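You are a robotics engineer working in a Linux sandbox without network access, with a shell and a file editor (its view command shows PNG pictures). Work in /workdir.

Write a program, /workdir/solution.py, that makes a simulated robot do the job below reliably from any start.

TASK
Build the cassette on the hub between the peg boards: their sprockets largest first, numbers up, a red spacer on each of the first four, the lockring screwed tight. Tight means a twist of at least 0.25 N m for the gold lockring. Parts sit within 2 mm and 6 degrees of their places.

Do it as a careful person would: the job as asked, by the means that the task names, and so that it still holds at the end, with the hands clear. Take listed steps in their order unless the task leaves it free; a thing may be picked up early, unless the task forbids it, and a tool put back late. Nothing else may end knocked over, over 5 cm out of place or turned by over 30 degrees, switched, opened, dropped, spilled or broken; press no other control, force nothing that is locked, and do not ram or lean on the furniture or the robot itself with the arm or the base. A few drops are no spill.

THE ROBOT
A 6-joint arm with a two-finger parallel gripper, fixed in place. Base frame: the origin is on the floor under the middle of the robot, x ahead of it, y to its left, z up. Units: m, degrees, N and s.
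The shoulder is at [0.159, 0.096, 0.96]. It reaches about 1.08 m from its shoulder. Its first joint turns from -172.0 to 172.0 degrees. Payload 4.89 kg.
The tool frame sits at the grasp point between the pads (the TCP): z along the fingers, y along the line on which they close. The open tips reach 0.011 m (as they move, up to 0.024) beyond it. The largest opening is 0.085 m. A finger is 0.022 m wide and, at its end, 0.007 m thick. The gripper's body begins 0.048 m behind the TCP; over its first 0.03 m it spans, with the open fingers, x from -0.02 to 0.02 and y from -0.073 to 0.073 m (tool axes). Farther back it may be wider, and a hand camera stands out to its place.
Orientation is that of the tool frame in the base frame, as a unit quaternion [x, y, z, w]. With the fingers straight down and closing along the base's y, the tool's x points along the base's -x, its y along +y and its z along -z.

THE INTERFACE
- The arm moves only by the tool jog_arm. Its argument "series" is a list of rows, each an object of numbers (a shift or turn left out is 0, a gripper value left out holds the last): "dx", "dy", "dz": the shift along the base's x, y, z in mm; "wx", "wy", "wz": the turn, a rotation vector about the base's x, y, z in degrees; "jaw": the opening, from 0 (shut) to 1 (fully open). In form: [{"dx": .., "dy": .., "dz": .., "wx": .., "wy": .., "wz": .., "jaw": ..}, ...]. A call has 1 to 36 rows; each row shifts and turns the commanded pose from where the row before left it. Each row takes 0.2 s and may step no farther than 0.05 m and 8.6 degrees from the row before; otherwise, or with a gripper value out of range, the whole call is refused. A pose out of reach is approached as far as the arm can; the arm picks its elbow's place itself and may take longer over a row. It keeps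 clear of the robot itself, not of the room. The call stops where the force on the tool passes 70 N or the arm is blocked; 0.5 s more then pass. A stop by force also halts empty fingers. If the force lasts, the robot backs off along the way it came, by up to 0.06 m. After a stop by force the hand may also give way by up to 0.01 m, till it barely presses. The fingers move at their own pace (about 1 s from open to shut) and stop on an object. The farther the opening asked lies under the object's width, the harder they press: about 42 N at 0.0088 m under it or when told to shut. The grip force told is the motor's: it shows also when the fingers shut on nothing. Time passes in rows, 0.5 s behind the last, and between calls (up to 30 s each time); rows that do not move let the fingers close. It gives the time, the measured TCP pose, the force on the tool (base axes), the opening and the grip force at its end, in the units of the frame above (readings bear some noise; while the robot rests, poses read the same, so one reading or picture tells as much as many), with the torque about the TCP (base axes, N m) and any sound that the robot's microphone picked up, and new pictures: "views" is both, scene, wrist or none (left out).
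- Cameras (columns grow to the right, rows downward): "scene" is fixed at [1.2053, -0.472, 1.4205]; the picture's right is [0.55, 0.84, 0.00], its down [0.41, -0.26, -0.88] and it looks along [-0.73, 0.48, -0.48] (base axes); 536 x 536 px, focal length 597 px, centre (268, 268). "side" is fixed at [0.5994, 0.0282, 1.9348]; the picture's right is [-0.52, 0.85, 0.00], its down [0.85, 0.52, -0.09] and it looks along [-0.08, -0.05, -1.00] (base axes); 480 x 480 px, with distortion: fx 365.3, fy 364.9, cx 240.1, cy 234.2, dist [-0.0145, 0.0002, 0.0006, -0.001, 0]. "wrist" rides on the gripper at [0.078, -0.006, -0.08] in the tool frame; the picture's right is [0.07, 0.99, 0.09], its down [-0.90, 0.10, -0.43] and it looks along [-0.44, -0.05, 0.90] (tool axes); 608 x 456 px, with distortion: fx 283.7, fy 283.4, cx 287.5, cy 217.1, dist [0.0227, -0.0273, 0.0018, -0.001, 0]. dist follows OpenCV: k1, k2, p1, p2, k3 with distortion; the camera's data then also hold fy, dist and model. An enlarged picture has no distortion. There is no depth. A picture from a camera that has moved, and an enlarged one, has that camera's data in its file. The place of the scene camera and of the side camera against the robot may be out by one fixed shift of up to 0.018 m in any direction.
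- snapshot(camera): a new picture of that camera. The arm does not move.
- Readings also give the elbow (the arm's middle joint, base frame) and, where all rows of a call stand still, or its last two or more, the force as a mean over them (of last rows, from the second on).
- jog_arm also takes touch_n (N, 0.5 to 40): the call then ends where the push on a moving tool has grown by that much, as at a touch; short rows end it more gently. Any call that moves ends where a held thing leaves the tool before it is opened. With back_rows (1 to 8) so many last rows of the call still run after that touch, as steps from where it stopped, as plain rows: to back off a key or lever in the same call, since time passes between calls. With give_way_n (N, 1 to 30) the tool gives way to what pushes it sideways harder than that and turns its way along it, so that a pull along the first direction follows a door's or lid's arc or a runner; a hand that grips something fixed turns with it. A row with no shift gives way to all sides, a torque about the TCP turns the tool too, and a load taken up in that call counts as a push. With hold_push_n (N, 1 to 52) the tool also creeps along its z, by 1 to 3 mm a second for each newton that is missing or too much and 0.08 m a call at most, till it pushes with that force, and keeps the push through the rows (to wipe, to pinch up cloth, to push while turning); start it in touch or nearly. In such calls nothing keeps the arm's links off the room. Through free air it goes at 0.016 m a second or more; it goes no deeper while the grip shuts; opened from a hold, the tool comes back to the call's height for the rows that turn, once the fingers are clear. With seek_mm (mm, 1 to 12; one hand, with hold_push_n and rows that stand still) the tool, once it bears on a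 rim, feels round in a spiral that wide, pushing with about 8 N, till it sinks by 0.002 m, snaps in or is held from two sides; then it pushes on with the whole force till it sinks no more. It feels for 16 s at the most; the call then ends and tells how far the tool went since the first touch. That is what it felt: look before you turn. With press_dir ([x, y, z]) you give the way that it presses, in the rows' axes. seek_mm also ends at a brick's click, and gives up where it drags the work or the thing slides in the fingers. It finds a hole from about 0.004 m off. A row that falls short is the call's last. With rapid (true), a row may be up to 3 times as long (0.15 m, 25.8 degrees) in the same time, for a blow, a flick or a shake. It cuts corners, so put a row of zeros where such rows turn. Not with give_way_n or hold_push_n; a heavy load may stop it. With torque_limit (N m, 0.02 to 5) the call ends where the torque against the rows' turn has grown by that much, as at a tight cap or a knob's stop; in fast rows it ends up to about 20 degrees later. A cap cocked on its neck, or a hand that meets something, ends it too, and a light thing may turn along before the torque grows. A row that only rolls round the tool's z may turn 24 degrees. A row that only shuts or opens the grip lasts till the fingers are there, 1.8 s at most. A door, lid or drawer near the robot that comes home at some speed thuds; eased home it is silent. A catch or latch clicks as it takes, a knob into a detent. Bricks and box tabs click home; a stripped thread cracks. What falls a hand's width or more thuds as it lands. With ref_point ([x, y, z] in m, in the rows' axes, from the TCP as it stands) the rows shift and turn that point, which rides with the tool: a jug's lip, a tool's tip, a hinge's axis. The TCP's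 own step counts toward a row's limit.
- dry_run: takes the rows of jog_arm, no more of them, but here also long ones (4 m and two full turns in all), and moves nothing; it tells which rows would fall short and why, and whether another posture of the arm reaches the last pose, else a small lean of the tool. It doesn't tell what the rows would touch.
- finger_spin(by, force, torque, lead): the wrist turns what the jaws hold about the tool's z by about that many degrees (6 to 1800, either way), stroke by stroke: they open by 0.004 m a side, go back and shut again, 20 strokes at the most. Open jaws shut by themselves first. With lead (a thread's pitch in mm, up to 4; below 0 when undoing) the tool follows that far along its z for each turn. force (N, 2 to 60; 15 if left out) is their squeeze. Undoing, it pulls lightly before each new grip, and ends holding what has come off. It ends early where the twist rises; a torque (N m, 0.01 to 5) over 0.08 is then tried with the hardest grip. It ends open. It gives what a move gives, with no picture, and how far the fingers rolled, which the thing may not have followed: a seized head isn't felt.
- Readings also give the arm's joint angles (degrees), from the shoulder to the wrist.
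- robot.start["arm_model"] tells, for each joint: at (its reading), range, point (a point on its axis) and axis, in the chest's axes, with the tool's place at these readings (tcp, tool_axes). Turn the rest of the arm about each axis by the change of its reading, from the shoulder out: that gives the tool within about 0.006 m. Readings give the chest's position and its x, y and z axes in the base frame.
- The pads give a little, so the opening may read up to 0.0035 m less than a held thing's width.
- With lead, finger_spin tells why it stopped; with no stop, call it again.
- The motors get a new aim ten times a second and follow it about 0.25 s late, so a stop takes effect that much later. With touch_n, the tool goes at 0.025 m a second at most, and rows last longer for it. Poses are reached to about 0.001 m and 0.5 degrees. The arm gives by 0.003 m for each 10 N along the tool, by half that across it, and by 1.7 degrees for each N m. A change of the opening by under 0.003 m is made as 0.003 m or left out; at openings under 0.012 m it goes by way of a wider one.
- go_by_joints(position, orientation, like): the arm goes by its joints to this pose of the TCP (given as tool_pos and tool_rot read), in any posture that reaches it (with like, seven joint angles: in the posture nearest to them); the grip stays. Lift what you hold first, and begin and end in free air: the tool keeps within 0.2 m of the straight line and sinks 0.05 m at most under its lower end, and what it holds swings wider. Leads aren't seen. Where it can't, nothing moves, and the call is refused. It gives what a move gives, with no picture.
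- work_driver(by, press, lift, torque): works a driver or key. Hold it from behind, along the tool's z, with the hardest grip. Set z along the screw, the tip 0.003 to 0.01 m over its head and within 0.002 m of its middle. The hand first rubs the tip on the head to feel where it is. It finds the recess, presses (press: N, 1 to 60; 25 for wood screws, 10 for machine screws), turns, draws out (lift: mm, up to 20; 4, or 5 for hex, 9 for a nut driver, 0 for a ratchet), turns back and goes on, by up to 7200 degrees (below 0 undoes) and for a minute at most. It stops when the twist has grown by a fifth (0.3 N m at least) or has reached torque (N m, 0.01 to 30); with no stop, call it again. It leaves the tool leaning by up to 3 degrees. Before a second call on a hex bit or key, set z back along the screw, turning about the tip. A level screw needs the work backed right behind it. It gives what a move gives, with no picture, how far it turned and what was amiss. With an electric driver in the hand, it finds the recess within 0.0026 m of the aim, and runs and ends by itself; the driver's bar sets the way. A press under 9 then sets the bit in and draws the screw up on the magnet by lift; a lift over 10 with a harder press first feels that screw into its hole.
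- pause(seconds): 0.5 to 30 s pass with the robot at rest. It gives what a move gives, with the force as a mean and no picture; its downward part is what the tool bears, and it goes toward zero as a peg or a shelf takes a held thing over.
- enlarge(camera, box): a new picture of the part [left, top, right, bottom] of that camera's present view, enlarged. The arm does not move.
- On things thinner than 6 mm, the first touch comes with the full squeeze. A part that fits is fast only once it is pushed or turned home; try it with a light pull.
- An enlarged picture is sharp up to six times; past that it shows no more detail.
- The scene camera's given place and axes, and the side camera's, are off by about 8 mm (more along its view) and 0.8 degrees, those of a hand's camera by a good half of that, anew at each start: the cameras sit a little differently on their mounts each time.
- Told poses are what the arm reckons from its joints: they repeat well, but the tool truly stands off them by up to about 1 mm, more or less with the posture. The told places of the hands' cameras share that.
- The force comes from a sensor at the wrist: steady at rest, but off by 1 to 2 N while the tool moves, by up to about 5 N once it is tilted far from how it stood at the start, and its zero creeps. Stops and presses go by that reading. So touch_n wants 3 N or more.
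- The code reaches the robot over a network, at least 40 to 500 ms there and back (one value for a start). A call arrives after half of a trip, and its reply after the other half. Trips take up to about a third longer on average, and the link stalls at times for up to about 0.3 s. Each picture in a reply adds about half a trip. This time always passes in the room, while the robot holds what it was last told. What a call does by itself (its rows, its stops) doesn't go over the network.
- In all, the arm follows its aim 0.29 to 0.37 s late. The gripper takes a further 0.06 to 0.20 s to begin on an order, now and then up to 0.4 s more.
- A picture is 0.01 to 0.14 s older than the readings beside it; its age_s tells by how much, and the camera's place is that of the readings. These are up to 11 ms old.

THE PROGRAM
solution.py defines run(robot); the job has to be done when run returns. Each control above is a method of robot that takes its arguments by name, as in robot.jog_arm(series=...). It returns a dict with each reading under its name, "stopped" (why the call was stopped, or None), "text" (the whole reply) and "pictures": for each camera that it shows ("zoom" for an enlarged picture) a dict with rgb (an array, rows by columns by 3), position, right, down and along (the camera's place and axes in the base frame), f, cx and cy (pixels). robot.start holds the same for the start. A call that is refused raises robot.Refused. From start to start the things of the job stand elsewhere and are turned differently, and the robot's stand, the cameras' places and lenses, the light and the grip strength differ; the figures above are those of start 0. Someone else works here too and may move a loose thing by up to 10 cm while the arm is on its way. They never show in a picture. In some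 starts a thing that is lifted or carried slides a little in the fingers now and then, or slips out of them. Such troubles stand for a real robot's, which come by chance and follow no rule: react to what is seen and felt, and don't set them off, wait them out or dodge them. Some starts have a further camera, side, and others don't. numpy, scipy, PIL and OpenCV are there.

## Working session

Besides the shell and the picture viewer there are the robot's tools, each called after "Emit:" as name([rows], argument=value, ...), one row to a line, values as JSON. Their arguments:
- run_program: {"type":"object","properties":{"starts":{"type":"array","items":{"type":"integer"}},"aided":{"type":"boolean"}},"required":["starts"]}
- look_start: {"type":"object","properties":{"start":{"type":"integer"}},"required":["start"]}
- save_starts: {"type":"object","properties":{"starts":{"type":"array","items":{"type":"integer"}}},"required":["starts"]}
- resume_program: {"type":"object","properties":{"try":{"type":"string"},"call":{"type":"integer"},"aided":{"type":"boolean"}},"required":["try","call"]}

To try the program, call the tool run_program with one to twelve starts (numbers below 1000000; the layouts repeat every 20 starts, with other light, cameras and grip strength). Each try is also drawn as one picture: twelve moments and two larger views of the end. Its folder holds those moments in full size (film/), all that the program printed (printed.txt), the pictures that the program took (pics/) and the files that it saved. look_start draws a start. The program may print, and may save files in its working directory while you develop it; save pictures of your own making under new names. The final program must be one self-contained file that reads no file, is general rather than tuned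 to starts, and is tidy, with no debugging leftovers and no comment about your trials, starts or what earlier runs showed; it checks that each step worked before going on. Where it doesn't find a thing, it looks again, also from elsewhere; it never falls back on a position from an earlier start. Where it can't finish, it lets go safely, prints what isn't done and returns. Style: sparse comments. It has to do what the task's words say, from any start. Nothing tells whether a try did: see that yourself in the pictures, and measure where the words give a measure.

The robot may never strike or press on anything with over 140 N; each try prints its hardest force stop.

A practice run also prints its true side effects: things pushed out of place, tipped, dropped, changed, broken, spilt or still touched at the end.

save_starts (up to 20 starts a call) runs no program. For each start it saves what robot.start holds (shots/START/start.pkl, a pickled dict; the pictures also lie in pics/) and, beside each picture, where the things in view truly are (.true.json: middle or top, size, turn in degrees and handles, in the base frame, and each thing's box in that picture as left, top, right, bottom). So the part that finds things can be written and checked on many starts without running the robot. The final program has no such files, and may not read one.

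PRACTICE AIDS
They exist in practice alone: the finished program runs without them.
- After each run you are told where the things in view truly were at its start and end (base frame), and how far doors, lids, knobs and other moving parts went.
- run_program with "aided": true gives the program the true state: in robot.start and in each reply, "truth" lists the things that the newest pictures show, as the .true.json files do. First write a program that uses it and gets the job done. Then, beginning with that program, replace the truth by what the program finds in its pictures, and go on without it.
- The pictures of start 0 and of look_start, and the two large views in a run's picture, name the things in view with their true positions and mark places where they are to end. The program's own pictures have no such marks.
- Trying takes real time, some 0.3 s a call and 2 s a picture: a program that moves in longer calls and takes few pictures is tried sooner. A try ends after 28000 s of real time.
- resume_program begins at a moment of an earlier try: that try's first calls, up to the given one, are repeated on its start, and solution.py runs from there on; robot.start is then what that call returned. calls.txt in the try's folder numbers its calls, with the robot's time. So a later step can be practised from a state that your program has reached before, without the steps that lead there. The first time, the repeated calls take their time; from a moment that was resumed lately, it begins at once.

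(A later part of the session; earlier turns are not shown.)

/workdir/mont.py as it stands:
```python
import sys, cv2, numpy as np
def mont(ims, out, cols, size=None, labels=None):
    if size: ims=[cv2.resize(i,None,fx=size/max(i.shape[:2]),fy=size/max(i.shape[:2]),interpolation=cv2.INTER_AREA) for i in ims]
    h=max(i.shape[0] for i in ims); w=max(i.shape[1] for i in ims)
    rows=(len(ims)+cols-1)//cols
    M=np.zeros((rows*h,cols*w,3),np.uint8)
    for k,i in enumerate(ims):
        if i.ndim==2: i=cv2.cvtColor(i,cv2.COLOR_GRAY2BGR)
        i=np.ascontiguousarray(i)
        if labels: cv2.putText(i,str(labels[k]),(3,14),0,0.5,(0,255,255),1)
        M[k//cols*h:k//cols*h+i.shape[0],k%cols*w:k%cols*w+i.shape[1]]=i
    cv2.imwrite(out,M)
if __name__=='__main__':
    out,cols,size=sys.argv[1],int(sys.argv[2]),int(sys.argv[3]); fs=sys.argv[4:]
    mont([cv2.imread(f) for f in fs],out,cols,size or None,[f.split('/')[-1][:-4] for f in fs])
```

```bash
cd /workdir; for s in 1 2 7 11; do grep -n -i -B1 "stop\|block" runs/004_start$s/calls.txt | cut -c1-100; done; python3 -c "
import pickle, numpy as np
np.set_printoptions(precision=3,suppress=True,linewidth=200)
for s in (2,7,11):
    log,T,cp,cr,hub=pickle.load(open(f'runs/004_start{s}/log.pkl','rb'))
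    print(s,[(t[:6],(list(o['pictures'].values())[0]['position']).round(2).tolist()) for t,o in log if t in('wide','hub_far','board')])
R=[pickle.load(open(f'runs/004_start{s}/rec.pkl','rb')) for s in (1,3,5,9)]
for k in range(len(R[0])): print(R[0][k][0],R[0][k][1].round(1),*[str(r[k][2].round(1)).ljust(18) for r in R], round(R[0][k][3]-R[0][k-1][3],1))
"
```

```text
2 [('wide', [0.42, -0.15, 1.33]), ('hub_fa', [0.66, -0.19, 1.2]), ('board', [0.74, -0.22, 1.2]), ('board', [0.69, 0.26, 1.28])]
7 [('wide', [0.43, -0.15, 1.33]), ('hub_fa', [0.55, -0.05, 1.2]), ('board', [0.63, -0.1, 1.2]), ('board', [0.52, 0.4, 1.28])]
11 [('wide', [0.42, -0.14, 1.33]), ('hub_fa', [0.49, -0.3, 1.2]), ('board', [0.56, -0.36, 1.21]), ('board', [0.54, 0.11, 1.29])]
plain [0 0 0] [ 0.1  0.1 -0.1]   [0.1 0.4 0. ]      [-0.1  0.3 -0.3]   [0.  0.2 0.1]      -50.5
plain [0.3 0.  0. ] [0. 0. 0.]         [0. 0. 0.]         [0. 0. 0.]         [ 0.  -0.1  0. ]   1.1
plain [0.3 0.  0. ] [0. 0. 0.]         [0. 0. 0.]         [0. 0. 0.]         [ 1.  -0.5  0. ]   1.0
plain [0.3 0.  0. ] [0. 0. 0.]         [0. 0. 0.]         [1.3 0.3 0.2]      [0.4 1.  0.1]      1.0
plain [0.3 0.  0. ] [0.8 0.5 0.1]      [ 1.7 -0.1  0. ]   [ 0.  -0.1  0.1]   [-0.1 -0.2  0. ]   1.1
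plain [0.3 0.  0. ] [ 0.8 -0.6 -0.2]   [-0.1  0.   0. ]   [0. 0. 0.]         [0. 0. 0.]         1.1
plain [0.3 0.  0. ] [-0.1  0.1  0.1]   [0. 0. 0.]         [0. 0. 0.]         [ 0.8 -0.3 -0.1]   1.0
plain [-0.3  0.   0. ] [0. 0. 0.]         [0. 0. 0.]         [0. 0. 0.]         [-0.1  0.   0. ]   1.1
plain [-0.3  0.   0. ] [0. 0. 0.]         [0. 0. 0.]         [0. 0. 0.]         [-0.9  0.4  0. ]   1.0
plain [-0.3  0.   0. ] [-1.4 -0.1  0.1]   [-1.6  0.   0. ]   [0. 0. 0.]         [0.1 0.  0. ]      1.1
plain [-0.3  0.   0. ] [ 0.  -0.1 -0.1]   [0.1 0.  0. ]      [0. 0. 0.]         [0. 0. 0.]         1.0
plain [-0.3  0.   0. ] [0. 0. 0.]         [0. 0. 0.]         [-1.3 -0.2  0.1]   [0. 0. 0.]         1.1
plain [-0.3  0.   0. ] [0. 0. 0.]         [0. 0. 0.]         [ 0.   0.  -0.1]   [-1.4 -0.6 -0.1]   1.0
plain [0.  0.5 0. ] [-0.8  0.9  0.1]   [0. 0. 0.]         [0. 0. 0.]         [ 0.7  1.2 -0.1]   1.1
plain [0.  0.5 0. ] [ 0.1 -0.1 -0.1]   [-0.9  0.8 -0.1]   [ 0.4  0.8 -0.1]   [0. 0. 0.]         1.0
plain [0.  0.5 0. ] [0.7 0.7 0. ]      [0.9 0.7 0.1]      [-0.9  0.8  0.1]   [0.3 0.7 0. ]      1.1
plain [0.  0.5 0. ] [-0.9  0.7  0. ]   [-0.1 -0.1  0. ]   [0.7 0.6 0.2]      [-0.9  0.4  0.3]   1.1
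plain [ 0.  -0.5  0. ] [ 0.1 -0.1  0. ]   [0. 0. 0.]         [-0.6 -0.6  0. ]   [ 0.   0.  -0.1]   1.0
plain [ 0.  -0.5  0. ] [ 0.8 -0.6  0.2]   [0. 0. 0.]         [0. 0. 0.]         [ 0.4 -1.2  0. ]   1.0
plain [ 0.  -0.5  0. ] [-0.8 -0.6 -0.1]   [-0.8 -0.7  0. ]   [ 0.5 -1.5 -0.1]   [0.1 0.1 0.1]      1.1
plain [ 0.  -0.5  0. ] [0. 0. 0.]         [ 0.6 -0.8  0. ]   [0.  0.1 0. ]      [-0.5 -0.8 -0.2]   1.0
outback [0 0 0] [ 0.4 -1.1 -0.4]   [-0.2 -0.1 -0.1]   [0.  0.  0.2]      [0.2 0.2 0.4]      1.7
outback [0 0 0] [0.1 0.  0.1]      [0.  0.2 0. ]      [-0.3  0.  -0.5]   [ 0.  -0.2 -0.5]   1.6
outback [0.2 0.  0. ] [ 0.  -0.1  0.1]   [0.1 0.1 0.1]      [0.1 0.3 0.1]      [ 0.6 -0.6  0.4]   1.7
outback [0.2 0.  0. ] [ 0.  -0.1  0. ]   [0.1 0.1 0.2]      [ 0.8 -0.8  0. ]   [ 0.4  0.5 -0.4]   1.6
outback [0.2 0.  0. ] [0.6 0.8 0.2]      [ 0.9 -0.5  0. ]   [0.1 0.3 0.3]      [ 0.  -0.1  0. ]   1.7
outback [-0.2  0.   0. ] [-0.1 -0.1 -0.1]   [-0.8  0.8 -0.3]   [-0.1  0.   0.1]   [ 0.  -0.1  0. ]   1.6
outback [-0.2  0.   0. ] [-0.4 -0.5 -0.3]   [-0.4 -0.6 -0.1]   [0.  0.1 0. ]      [-1.   0.7  0.1]   1.7
outback [-0.2  0.   0. ] [-0.2  0.  -0.2]   [0.  0.1 0.2]      [-1.1  0.3 -0.2]   [-0.1 -0.2 -0.1]   1.7
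outback [0.  0.2 0. ] [-0.2  1.1  0.2]   [0.1 0.1 0.1]      [-0.1 -0.1 -0.1]   [0.5 0.  0.3]      1.6
outback [0.  0.2 0. ] [ 0.  -0.1  0. ]   [0.1 0.1 0.1]      [0.2 0.4 0.1]      [0.  0.  0.3]      1.7
outback [0.  0.2 0. ] [ 0.  -0.1 -0.5]   [0.1 0.2 0.1]      [ 0.1  0.  -0.3]   [ 0.   0.1 -0.8]   1.6
outback [ 0.  -0.2  0. ] [ 0.1 -0.1  0.3]   [-0.1  0.  -0.1]   [-0.2  0.  -0.1]   [0.  0.1 0.2]      1.7
outback [ 0.  -0.2  0. ] [ 0.  -0.1  0.2]   [0.  0.3 0.1]      [ 0.8 -0.6  0.2]   [ 0.  -0.1 -0.2]   1.6
outback [ 0.  -0.2  0. ] [0.1 0.  0.2]      [0.  0.1 0. ]      [-0.2 -0.1  0.5]   [-0.1 -0.2  0. ]   1.7
touch [ 0  0 -1] [-0.1  0.2 -1.1]   [ 0.1 -0.2 -1.2]   [ 0.   0.  -1.6]   [-0.1  0.  -0.8]   1.0
touch [ 0  0 -1] [ 0.1 -0.2 -1. ]   [-0.1 -0.2 -1. ]   [ 0.1  0.  -1.2]   [ 0.   0.  -0.9]   1.1
touch [ 0  0 -1] [ 0.1  0.  -1. ]   [ 0.1  0.1 -1.2]   [-0.3  0.1 -1.1]   [ 0.3 -0.2 -0.7]   1.0
touch [ 0  0 -1] [-0.2 -0.1 -0.9]   [-0.1 -0.2 -0.8]   [ 0.4  0.  -0.8]   [-0.1  0.  -1. ]   1.1
touch [ 0  0 -5] [ 0.3  0.  -5.2]   [ 0.1  0.2 -5.5]   [-0.1  0.1 -4.6]   [-0.1  0.1 -5.3]   1.0
touch [ 0  0 -5] [-0.3  0.  -5.1]   [-0.1  0.1 -5.3]   [ 0.  -0.1 -5.5]   [ 0.   0.2 -5.2]   1.1
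```

View /workdir/runs/004_start7/film.png

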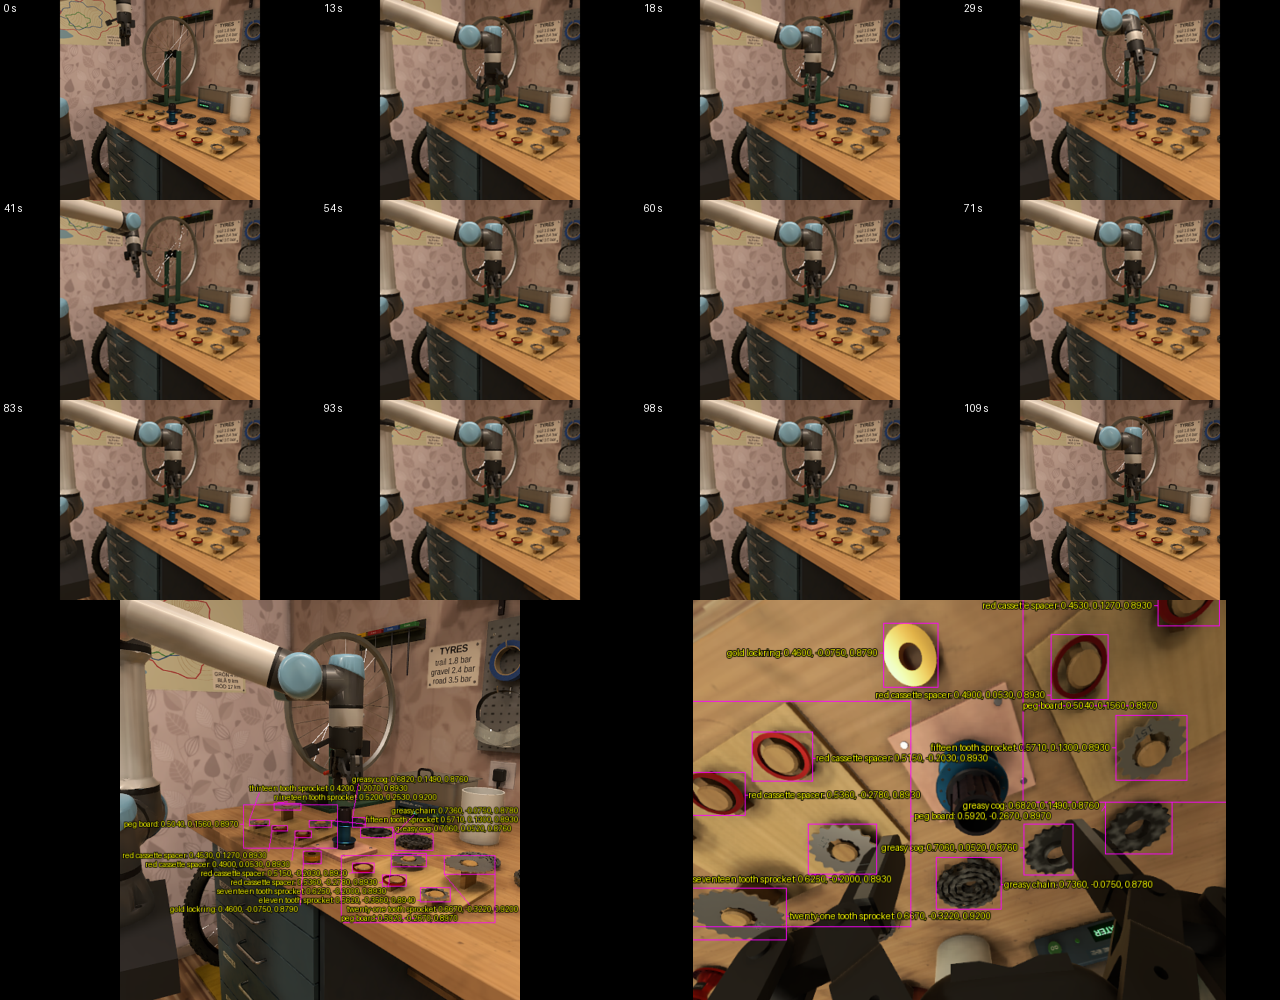

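```bash
cd /workdir && cat > v0.py <<'E'
import pickle, glob
import numpy as np, cv2
from scipy.spatial.transform import Rotation as Rot
from scipy.optimize import least_squares
from mont import mont
np.set_printoptions(precision=2, suppress=True, linewidth=200)

def frame(p=(0,0,0), turn=(0,0,0)):
    T = np.eye(4); T[:3,:3] = Rot.from_rotvec(turn, degrees=True).as_matrix(); T[:3,3] = p
    return T
def put(T, pts): return np.asarray(pts) @ T[:3,:3].T + T[:3,3]
inv = np.linalg.inv
class View:
    def __init__(s, pic):
        s.rgb = pic['rgb']; s.f = pic['f']; s.c = np.array([pic['cx'], pic['cy']]) - 0.5
        s.told = np.eye(4); s.told[:3,:3] = Rot.from_matrix(np.array([pic['right'], pic['down'], pic['along']]).T).as_matrix(); s.told[:3,3] = pic['position'] * 1000
        s.T = s.told
        s.im = cv2.GaussianBlur(s.rgb.astype('f'), (0,0), 0.8)
    def px(s, pts, T=None):
        q = put(inv(s.T if T is None else T), pts)
        return s.c + s.f * q[..., :2] / q[..., 2:]
    def at(s, uv, im=None):
        return cv2.remap(s.im if im is None else im, uv.astype('f'), None, cv2.INTER_LINEAR)
    def flat(s, T, half, res, im=None):
        g = np.arange(-half, half + res/2, res)
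        return s.at(s.px(put(T, np.stack([*np.meshgrid(g, g), np.zeros((len(g),)*2)], -1))), im)
def circle(r, z=0, n=72):
    a = np.arange(n) * 2*np.pi / n + 0.013
    return np.c_[r*np.cos(a), r*np.sin(a), np.full(n, z)], np.c_[-np.sin(a), np.cos(a), np.zeros(n)]
def edges(v, P, D, reach):
    uv = v.px(P); t = v.px(P + 0.1*D) - uv; t /= np.linalg.norm(t, axis=1)[:,None]; n = np.c_[t[:,1], -t[:,0]]
    k = np.arange(-reach-2, reach+3)
    prof = sum(v.at(uv[:,None] + k[None,:,None]*n[:,None] + j*t[:,None]) for j in (-2,-1,0,1,2)) / 5
    g = np.linalg.norm(prof[:,2:] - prof[:,:-2], axis=2) / 2
    lum = np.linalg.norm(prof[:,2:-2], axis=2)
    a,b,c = g[:,:-2], g[:,1:-1], g[:,2:]
    rel = b / (lum + 40)
    sc = np.where((b>=a)&(b>c), rel**2/(rel**2+0.03**2), 0) * np.exp(-0.5*(k[2:-2]/reach)**2)
    j = sc.argmax(1); i = np.arange(len(P))
    off = k[2:-2][j] + 0.5*(a[i,j]-c[i,j])/np.minimum(a[i,j]-2*b[i,j]+c[i,j], -1e-6)
    h,w = v.rgb.shape[:2]
    ok = (uv>reach+4).all(1) & (uv < np.array([w,h])-reach-5).all(1)
    return uv + np.clip(off,-reach-1,reach+1)[:,None]*n, n, sc[i,j]*ok
def load(d):
    log,T,cp,cr,hub = pickle.load(open(d+'/log.pkl','rb'))
    return [(t, View(list(o['pictures'].values())[0])) for t,o in log], T, hub*1000
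def draw(v, pts, gam=0.55):
    im = (255*(v.rgb[...,::-1]/255.)**gam).astype('uint8').copy()
    for u in v.px(pts): cv2.circle(im, tuple(np.round(u*16).astype(int)), 8, (0,255,0), -1, cv2.LINE_AA, 4)
    return im
def field(im):
    L = np.log(im + 12)
    g = cv2.Sobel(L, -1, 1, 0, scale=1/8) + 1j*cv2.Sobel(L, -1, 0, 1, scale=1/8)
    return (g**2).sum(2) / ((abs(g)**2).sum(2) + 0.04**2)
E
cat > t1.py <<'E'
from v0 import *
from scipy.signal import fftconvolve
import sys
ims=[]
res={}
for d in ['runs/003_start0']+sorted(glob.glob('runs/004*')):
    L,T,hub=load(d)
    V=[v for t,v in L if t=='hub']
    az=[round(np.degrees(np.arctan2(*(hub-v.T[:3,3])[1::-1]))) for v in V]
    print(d,az)
    if abs(az[-1]-az[1])>20: continue
    s0=[t for t in T if 'twenty' in t['name']][0]['size'][0]/0.085
    cs=[]
    for v in V:
        O=field(v.flat(frame(hub),40,0.4))
        best=(-1,)
        for s in np.arange(0.88,1.13,0.02):
            g=np.arange(-50,51)*0.4; Z=g[None]+1j*g[:,None]; r=abs(Z)+1e-9
            K=(np.exp(-0.5*((r-12.8*s)/0.3)**2)+np.exp(-0.5*((r-15.5*s)/0.3)**2)); K=K/K.sum()*np.conj(Z/r)**2
            S=fftconvolve(O,K,'same').real; i=np.unravel_index(S.argmax(),S.shape)
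            if S[i]>best[0]: best=(S[i],s,hub+[i[1]*0.4-40,i[0]*0.4-40,0])
        cs.append((v.px(best[2]),best[1]*put(inv(v.T),best[2])[2]**-1))
    def r0(x):
        X=frame(x[:3],x[3:6])
        return np.r_[np.concatenate([v.px(hub+x[6:9],v.told@X)-c[0] for v,c in zip(V,cs)]),x[:3]/4,x[3:6]/0.5]
    x=least_squares(r0,np.zeros(9),loss='soft_l1').x
    x=np.r_[x,12.8*s0,15.5*s0,27.5*s0,-40*s0]
    def model(x):
        c=[circle(x[9]),circle(x[10]),circle(x[11],x[12])]
        return np.vstack([a for a,b in c])+hub+x[6:9],np.vstack([b for a,b in c])
    for reach in (20,20,12,8,5,3,3):
        P,D=model(x)
        for v in V: v.T=v.told@frame(x[:3],x[3:6])
        E=[[np.concatenate(z) for z in zip(edges(v,P[:144],D[:144],min(reach,5)),edges(v,P[144:],D[144:],reach))] for v in V]
        def r1(x):
            X=frame(x[:3],x[3:6]); P,_=model(x)
            return np.r_[np.concatenate([((v.px(P,v.told@X)-q)*n).sum(1)*w*np.r_[np.ones(144),np.full(72,.2)] for v,(q,n,w) in zip(V,E)]),x[:3]/4,x[3:6]/0.5]
        o=least_squares(r1,x,loss='cauchy',f_scale=max(1,reach/4)); x=o.x
    print('  ',x,round(s0,3),(x[9:]/x[10]*15.5),'rms',np.median(abs(o.fun)).round(2), (hub+x[6:9])[2]-hub[2]+105)
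    res[d]=x
    if not ims: ims=[draw(v,model(x)[0]) for v in V]
pickle.dump(res,open('cal.pkl','wb'))
mont(ims[:6],'view/a.png',3)
E
python3 t1.py
```

```text
runs/003_start0 [-6, 2, 92, -87, 36, -35, 1, 2]
   [ -4.05  -1.97  -0.88  -0.59   0.16  -0.19   3.43  -2.61   1.17  12.52  15.32  28.13 -38.12] 1.0 [ 12.66  15.5   28.46 -38.57] rms 0.2 106.16618879487771
runs/004_start1 [75, -31, 59, 134, 134, -160, -162, 175]
runs/004_start11 [-107, -39, 52, 123, 124, -164, -165, 168]
runs/004_start16 [178, -18, 72, -109, 14, -53, -19, -18]
   [ -1.93  -5.13  -0.71   0.03   0.32   0.44  -2.01   1.78  -4.34  11.91  14.57  26.76 -36.28] 0.953 [ 12.67  15.5   28.47 -38.61] rms 0.17 100.6561124593876
runs/004_start2 [-2, -19, 70, 146, 147, -148, -149, -172]
runs/004_start3 [46, -28, 61, -118, 5, -64, -29, -28]
   [  1.47  -0.84  -7.67  -0.19  -0.14  -0.11   0.01   1.44  -3.07  12.    14.7   26.99 -36.81] 0.953 [ 12.66  15.5   28.46 -38.82] rms 0.17 101.92762004879228
runs/004_start5 [180, -14, 76, -105, 23, -49, -13, -15]
   [ -2.3   -6.65   6.82  -0.17   0.23   0.04  -0.65   1.38  -1.74  12.13  14.85  27.31 -37.28] 0.976 [ 12.66  15.5   28.51 -38.91] rms 0.21 103.2602919349805
runs/004_start7 [-65, -2, 88, 161, 162, -135, -133, -157]
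runs/004_start9 [88, -34, 56, -124, -1, -70, -35, -35]
   [ -0.64  -2.93   6.43   0.02  -0.43   0.18   2.43  -2.53   2.86  12.77  15.65  28.81 -39.32] 1.024 [ 12.65  15.5   28.53 -38.94] rms 0.2 107.86357022212087
```

View /workdir/view/a.png

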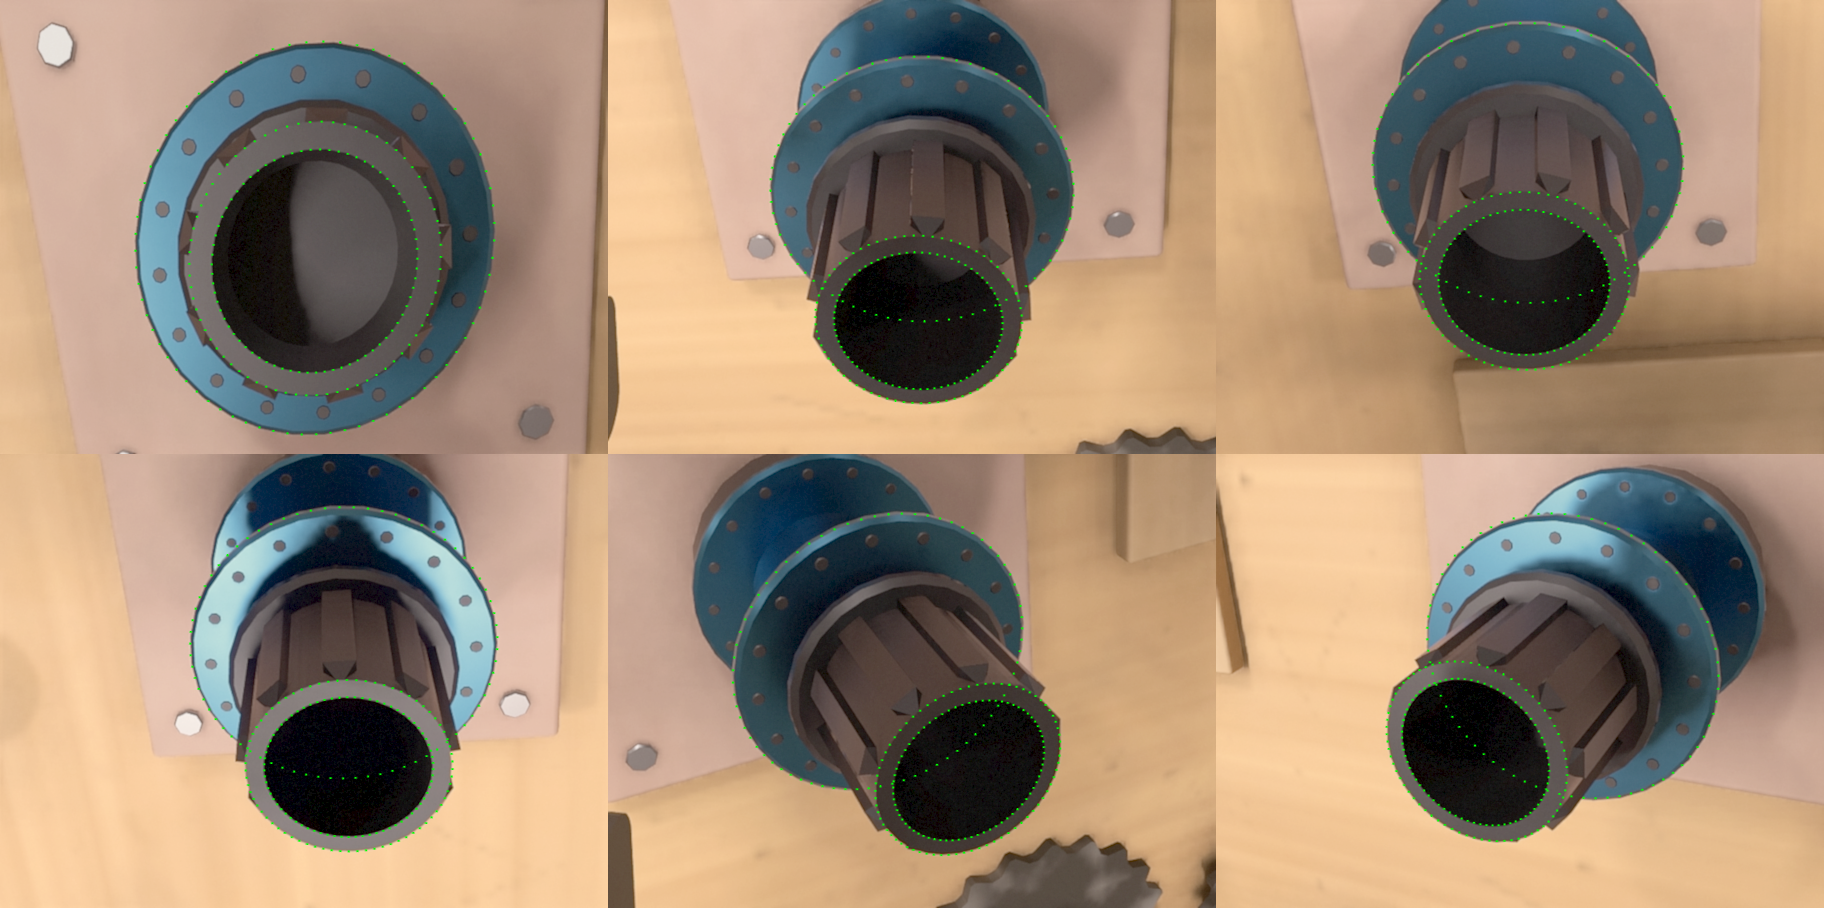

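```bash
cd /workdir && cat > t2.py <<'E'
from v0 import *
cal=pickle.load(open('cal.pkl','rb'))
NN={'twenty-one':21,'nineteen':19,'seventeen':17,'fifteen':15,'thirteen':13,'eleven':11}
prof={}
un=[]
for d,x in cal.items():
    L,T,hub=load(d); s=x[10]/15.3; hub=hub+x[6:9]
    for t,v in L: v.T=v.told@frame(x[:3],x[3:6])
    if len(un)<6:
      for k in (1,2):
        v=[v for t,v in L if t=='hub'][k]
        az=np.arctan2(*(v.T[:3,3]-hub)[1::-1])
        a=az+np.radians(np.arange(-75,75,1/3.)); z=np.arange(3,-37,-0.1)
        P=np.stack(np.broadcast_arrays(16.8*np.cos(a)[None],16.8*np.sin(a)[None],z[:,None]),-1)*s+hub
        im=(255*np.clip(v.at(v.px(P))/80,0,1)**0.7).astype('uint8')[...,::-1].copy(); im[30::50,::6]=(0,255,0); im[::6,::30]=(0,255,0); un.append(im)
    out=[]
    for t,v in L:
        if t in('hub','wide','hub_far','board'): continue
        c=min([np.array(q['centre'][:2]+[q['centre'][2]+q['size'][2]/2])*1000 for q in T if q['name']==t],key=lambda c:np.linalg.norm(v.px(c)-[304,227]))
        N=NN.get(t.split()[0],0)
        Lg=np.log(v.im+10); ch=(Lg[...,2]-Lg[...,0]) if N else (Lg[...,0]-Lg[...,1]) if 'red' in t else Lg[...,1]-Lg[...,2]
        R=2.0*N+1 if N else 21 if 'red' in t else 19.5
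        rin=16.5 if N else 17.3 if 'red' in t else 8.6
        a=np.radians(np.arange(0,360,0.5)); c0=c.copy()
        for it in range(4):
            rr=[]
            for r0,r1,sg in ((R-6 if N else R-2,R+3,-1),(rin-3,rin+2.5,1)):
                r=np.arange(r0,r1,0.03)
                P=np.stack(np.broadcast_arrays(r[:,None]*np.cos(a),r[:,None]*np.sin(a),0.),-1)*s+c
                p=cv2.GaussianBlur(v.at(v.px(P),ch),(1,0),0,sigmaY=3); g=np.gradient(p,axis=0)*sg
                j=g.argmax(0)
                g2=np.linalg.norm(np.gradient(cv2.GaussianBlur(v.at(v.px(P)),(1,0),0,sigmaY=3),axis=0),axis=2)*(abs(np.arange(len(r))[:,None]-j)<10)
                rr.append(r[g2.argmax(0)])
            B=np.c_[np.ones(720),np.cos(a),np.sin(a),np.cos(N*a),np.sin(N*a)] if N else np.c_[np.ones(720),np.cos(a),np.sin(a)]
            co=least_squares(lambda z:B@z-rr[0],np.r_[R,np.zeros(B.shape[1]-1)],loss='soft_l1',f_scale=0.3).x
            c[:2]+=co[1:3]*s
        if N:
            ph=np.arctan2(co[4],co[3]); prof.setdefault(N,[]).append((abs((N*a-ph+np.pi)%(2*np.pi)-np.pi)/(2*np.pi),rr[0]))
            z=(np.clip(rr[1],15.6,17.4)*np.exp(9j*a)).sum(); prof.setdefault(-N,[]).append((abs((9*a-np.angle(z)+np.pi)%(2*np.pi)-np.pi)/(2*np.pi),rr[1]))
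            yaw=[q['yaw'] for q in T if q['name']==t][0]
            out.append((N,(c-c0)[:2].round(1).tolist(),round((np.degrees(ph)/N-yaw+180/N)%(360/N)-180/N,1),round((np.degrees(np.angle(z))/9-yaw+20)%40-20,1)))
        else: print(t,np.median(rr[0]).round(2),np.median(rr[1]).round(2),end='; ')
    print(d,[tuple(float(i) if not isinstance(i,list) else i for i in o) for o in out])
for N in sorted(prof):
    u=np.concatenate([p[0] for p in prof[N]]); r=np.concatenate([p[1] for p in prof[N]])
    print(N,np.array([np.median(r[abs(u-k)<0.008]) for k in np.arange(0,0.501,0.025)]))
mont(un,'view/a.png',3)
E
python3 t2.py
```

```text
red cassette spacer 20.89 17.03; gold lockring 19.78 8.48; runs/003_start0 [(19.0, [0.2, 0.3], 9.4, 19.8), (15.0, [0.3, 0.2], 11.6, 19.6), (11.0, [0.0, -0.1], -15.9, -19.5), (17.0, [-0.2, 0.1], -10.4, 19.9), (13.0, [0.8, 0.2], -13.6, -19.8), (21.0, [-0.3, 0.1], -8.3, -19.8)]
red cassette spacer 20.86 17.09; gold lockring 19.84 8.33; runs/004_start16 [(15.0, [-0.0, 0.1], -11.9, -19.8), (11.0, [0.7, 0.3], 15.8, 19.4), (17.0, [0.0, -0.0], -10.5, -19.8), (19.0, [0.0, 0.6], 9.2, 19.6), (13.0, [0.6, 0.3], 13.8, -19.9), (21.0, [0.5, 0.9], -8.3, -19.7)]
red cassette spacer 20.86 17.09; gold lockring 19.75 8.15; runs/004_start3 [(19.0, [0.8, -1.0], -9.3, -19.6), (15.0, [1.1, 0.1], 11.9, -19.8), (11.0, [0.8, -0.9], 15.9, 19.5), (17.0, [0.4, 0.3], -10.4, 20.0), (13.0, [1.2, 0.1], 13.4, 19.3), (21.0, [0.3, 0.4], 8.3, 19.8)]
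red cassette spacer 20.89 16.94; gold lockring 19.78 8.3; runs/004_start5 [(21.0, [0.6, 0.7], -8.1, -19.5), (15.0, [0.8, -0.2], -11.9, 20.0), (17.0, [0.2, -0.0], -10.1, -19.4), (11.0, [0.1, -0.1], -16.3, 19.8), (13.0, [0.3, 0.7], -13.5, -19.7), (19.0, [0.5, 0.2], -9.4, 19.9)]
red cassette spacer 20.83 17.18; gold lockring 19.66 8.21; runs/004_start9 [(19.0, [1.0, -0.2], -9.1, -19.5), (11.0, [0.2, 0.5], -15.9, -19.7), (15.0, [0.5, 0.1], -11.6, -19.9), (17.0, [0.2, 0.2], -10.5, -19.9), (21.0, [0.2, -0.1], -8.4, -19.8), (13.0, [0.1, 0.5], -13.7, -19.9)]
-21 [17.22 17.22 17.22 17.22 17.22 17.23 17.22 17.22 17.22 17.22 17.07 15.91 15.84 15.81 15.78 15.78 15.81 15.78 15.78 15.78 15.78]
-19 [17.25 17.25 17.25 17.25 17.25 17.25 17.25 17.25 17.25 17.25 17.17 15.99 15.87 15.84 15.81 15.81 15.81 15.81 15.78 15.79 15.81]
-17 [17.19 17.17 17.16 17.16 17.16 17.16 17.16 17.16 17.16 17.16 16.86 15.93 15.78 15.75 15.72 15.72 15.72 15.72 15.72 15.72 15.75]
-15 [17.19 17.19 17.19 17.19 17.19 17.19 17.19 17.19 17.19 17.19 16.63 15.9  15.81 15.75 15.75 15.75 15.75 15.75 15.75 15.75 15.75]
-13 [17.22 17.22 17.22 17.22 17.22 17.22 17.22 17.22 17.22 17.2  17.13 16.17 15.84 15.78 15.78 15.78 15.78 15.78 15.78 15.78 15.76]
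-11 [17.2  17.22 17.22 17.22 17.19 17.19 17.2  17.2  17.22 17.22 17.07 16.21 15.81 15.78 15.78 15.78 15.78 15.78 15.78 15.78 15.75]
11 [23.57 23.57 23.57 23.54 23.36 23.   22.67 22.37 22.04 21.65 21.29 20.96 20.57 20.27 20.03 19.91 19.88 19.91 19.81 19.91 19.91]
13 [27.45 27.45 27.45 27.42 27.21 26.88 26.55 26.25 25.92 25.56 25.2  24.81 24.48 24.11 23.85 23.73 23.58 23.46 23.34 23.22 23.19]
15 [31.39 31.36 31.42 31.36 31.15 30.82 30.52 30.16 29.86 29.5  29.11 28.75 28.42 28.03 27.76 27.64 27.52 27.43 27.31 27.16 27.13]
17 [35.24 35.24 35.24 35.21 35.03 34.7  34.37 34.1  33.77 33.41 33.05 32.66 32.33 31.94 31.7  31.55 31.43 31.34 31.22 31.1  31.07]
19 [39.27 39.29 39.27 39.21 39.06 38.73 38.37 38.07 37.77 37.41 37.02 36.66 36.3  35.91 35.7  35.55 35.4  35.28 35.18 35.07 35.04]
21 [43.18 43.18 43.2  43.12 42.94 42.61 42.28 42.   41.62 41.32 40.96 40.57 40.15 39.82 39.58 39.43 39.31 39.22 39.1  39.01 38.95]
```

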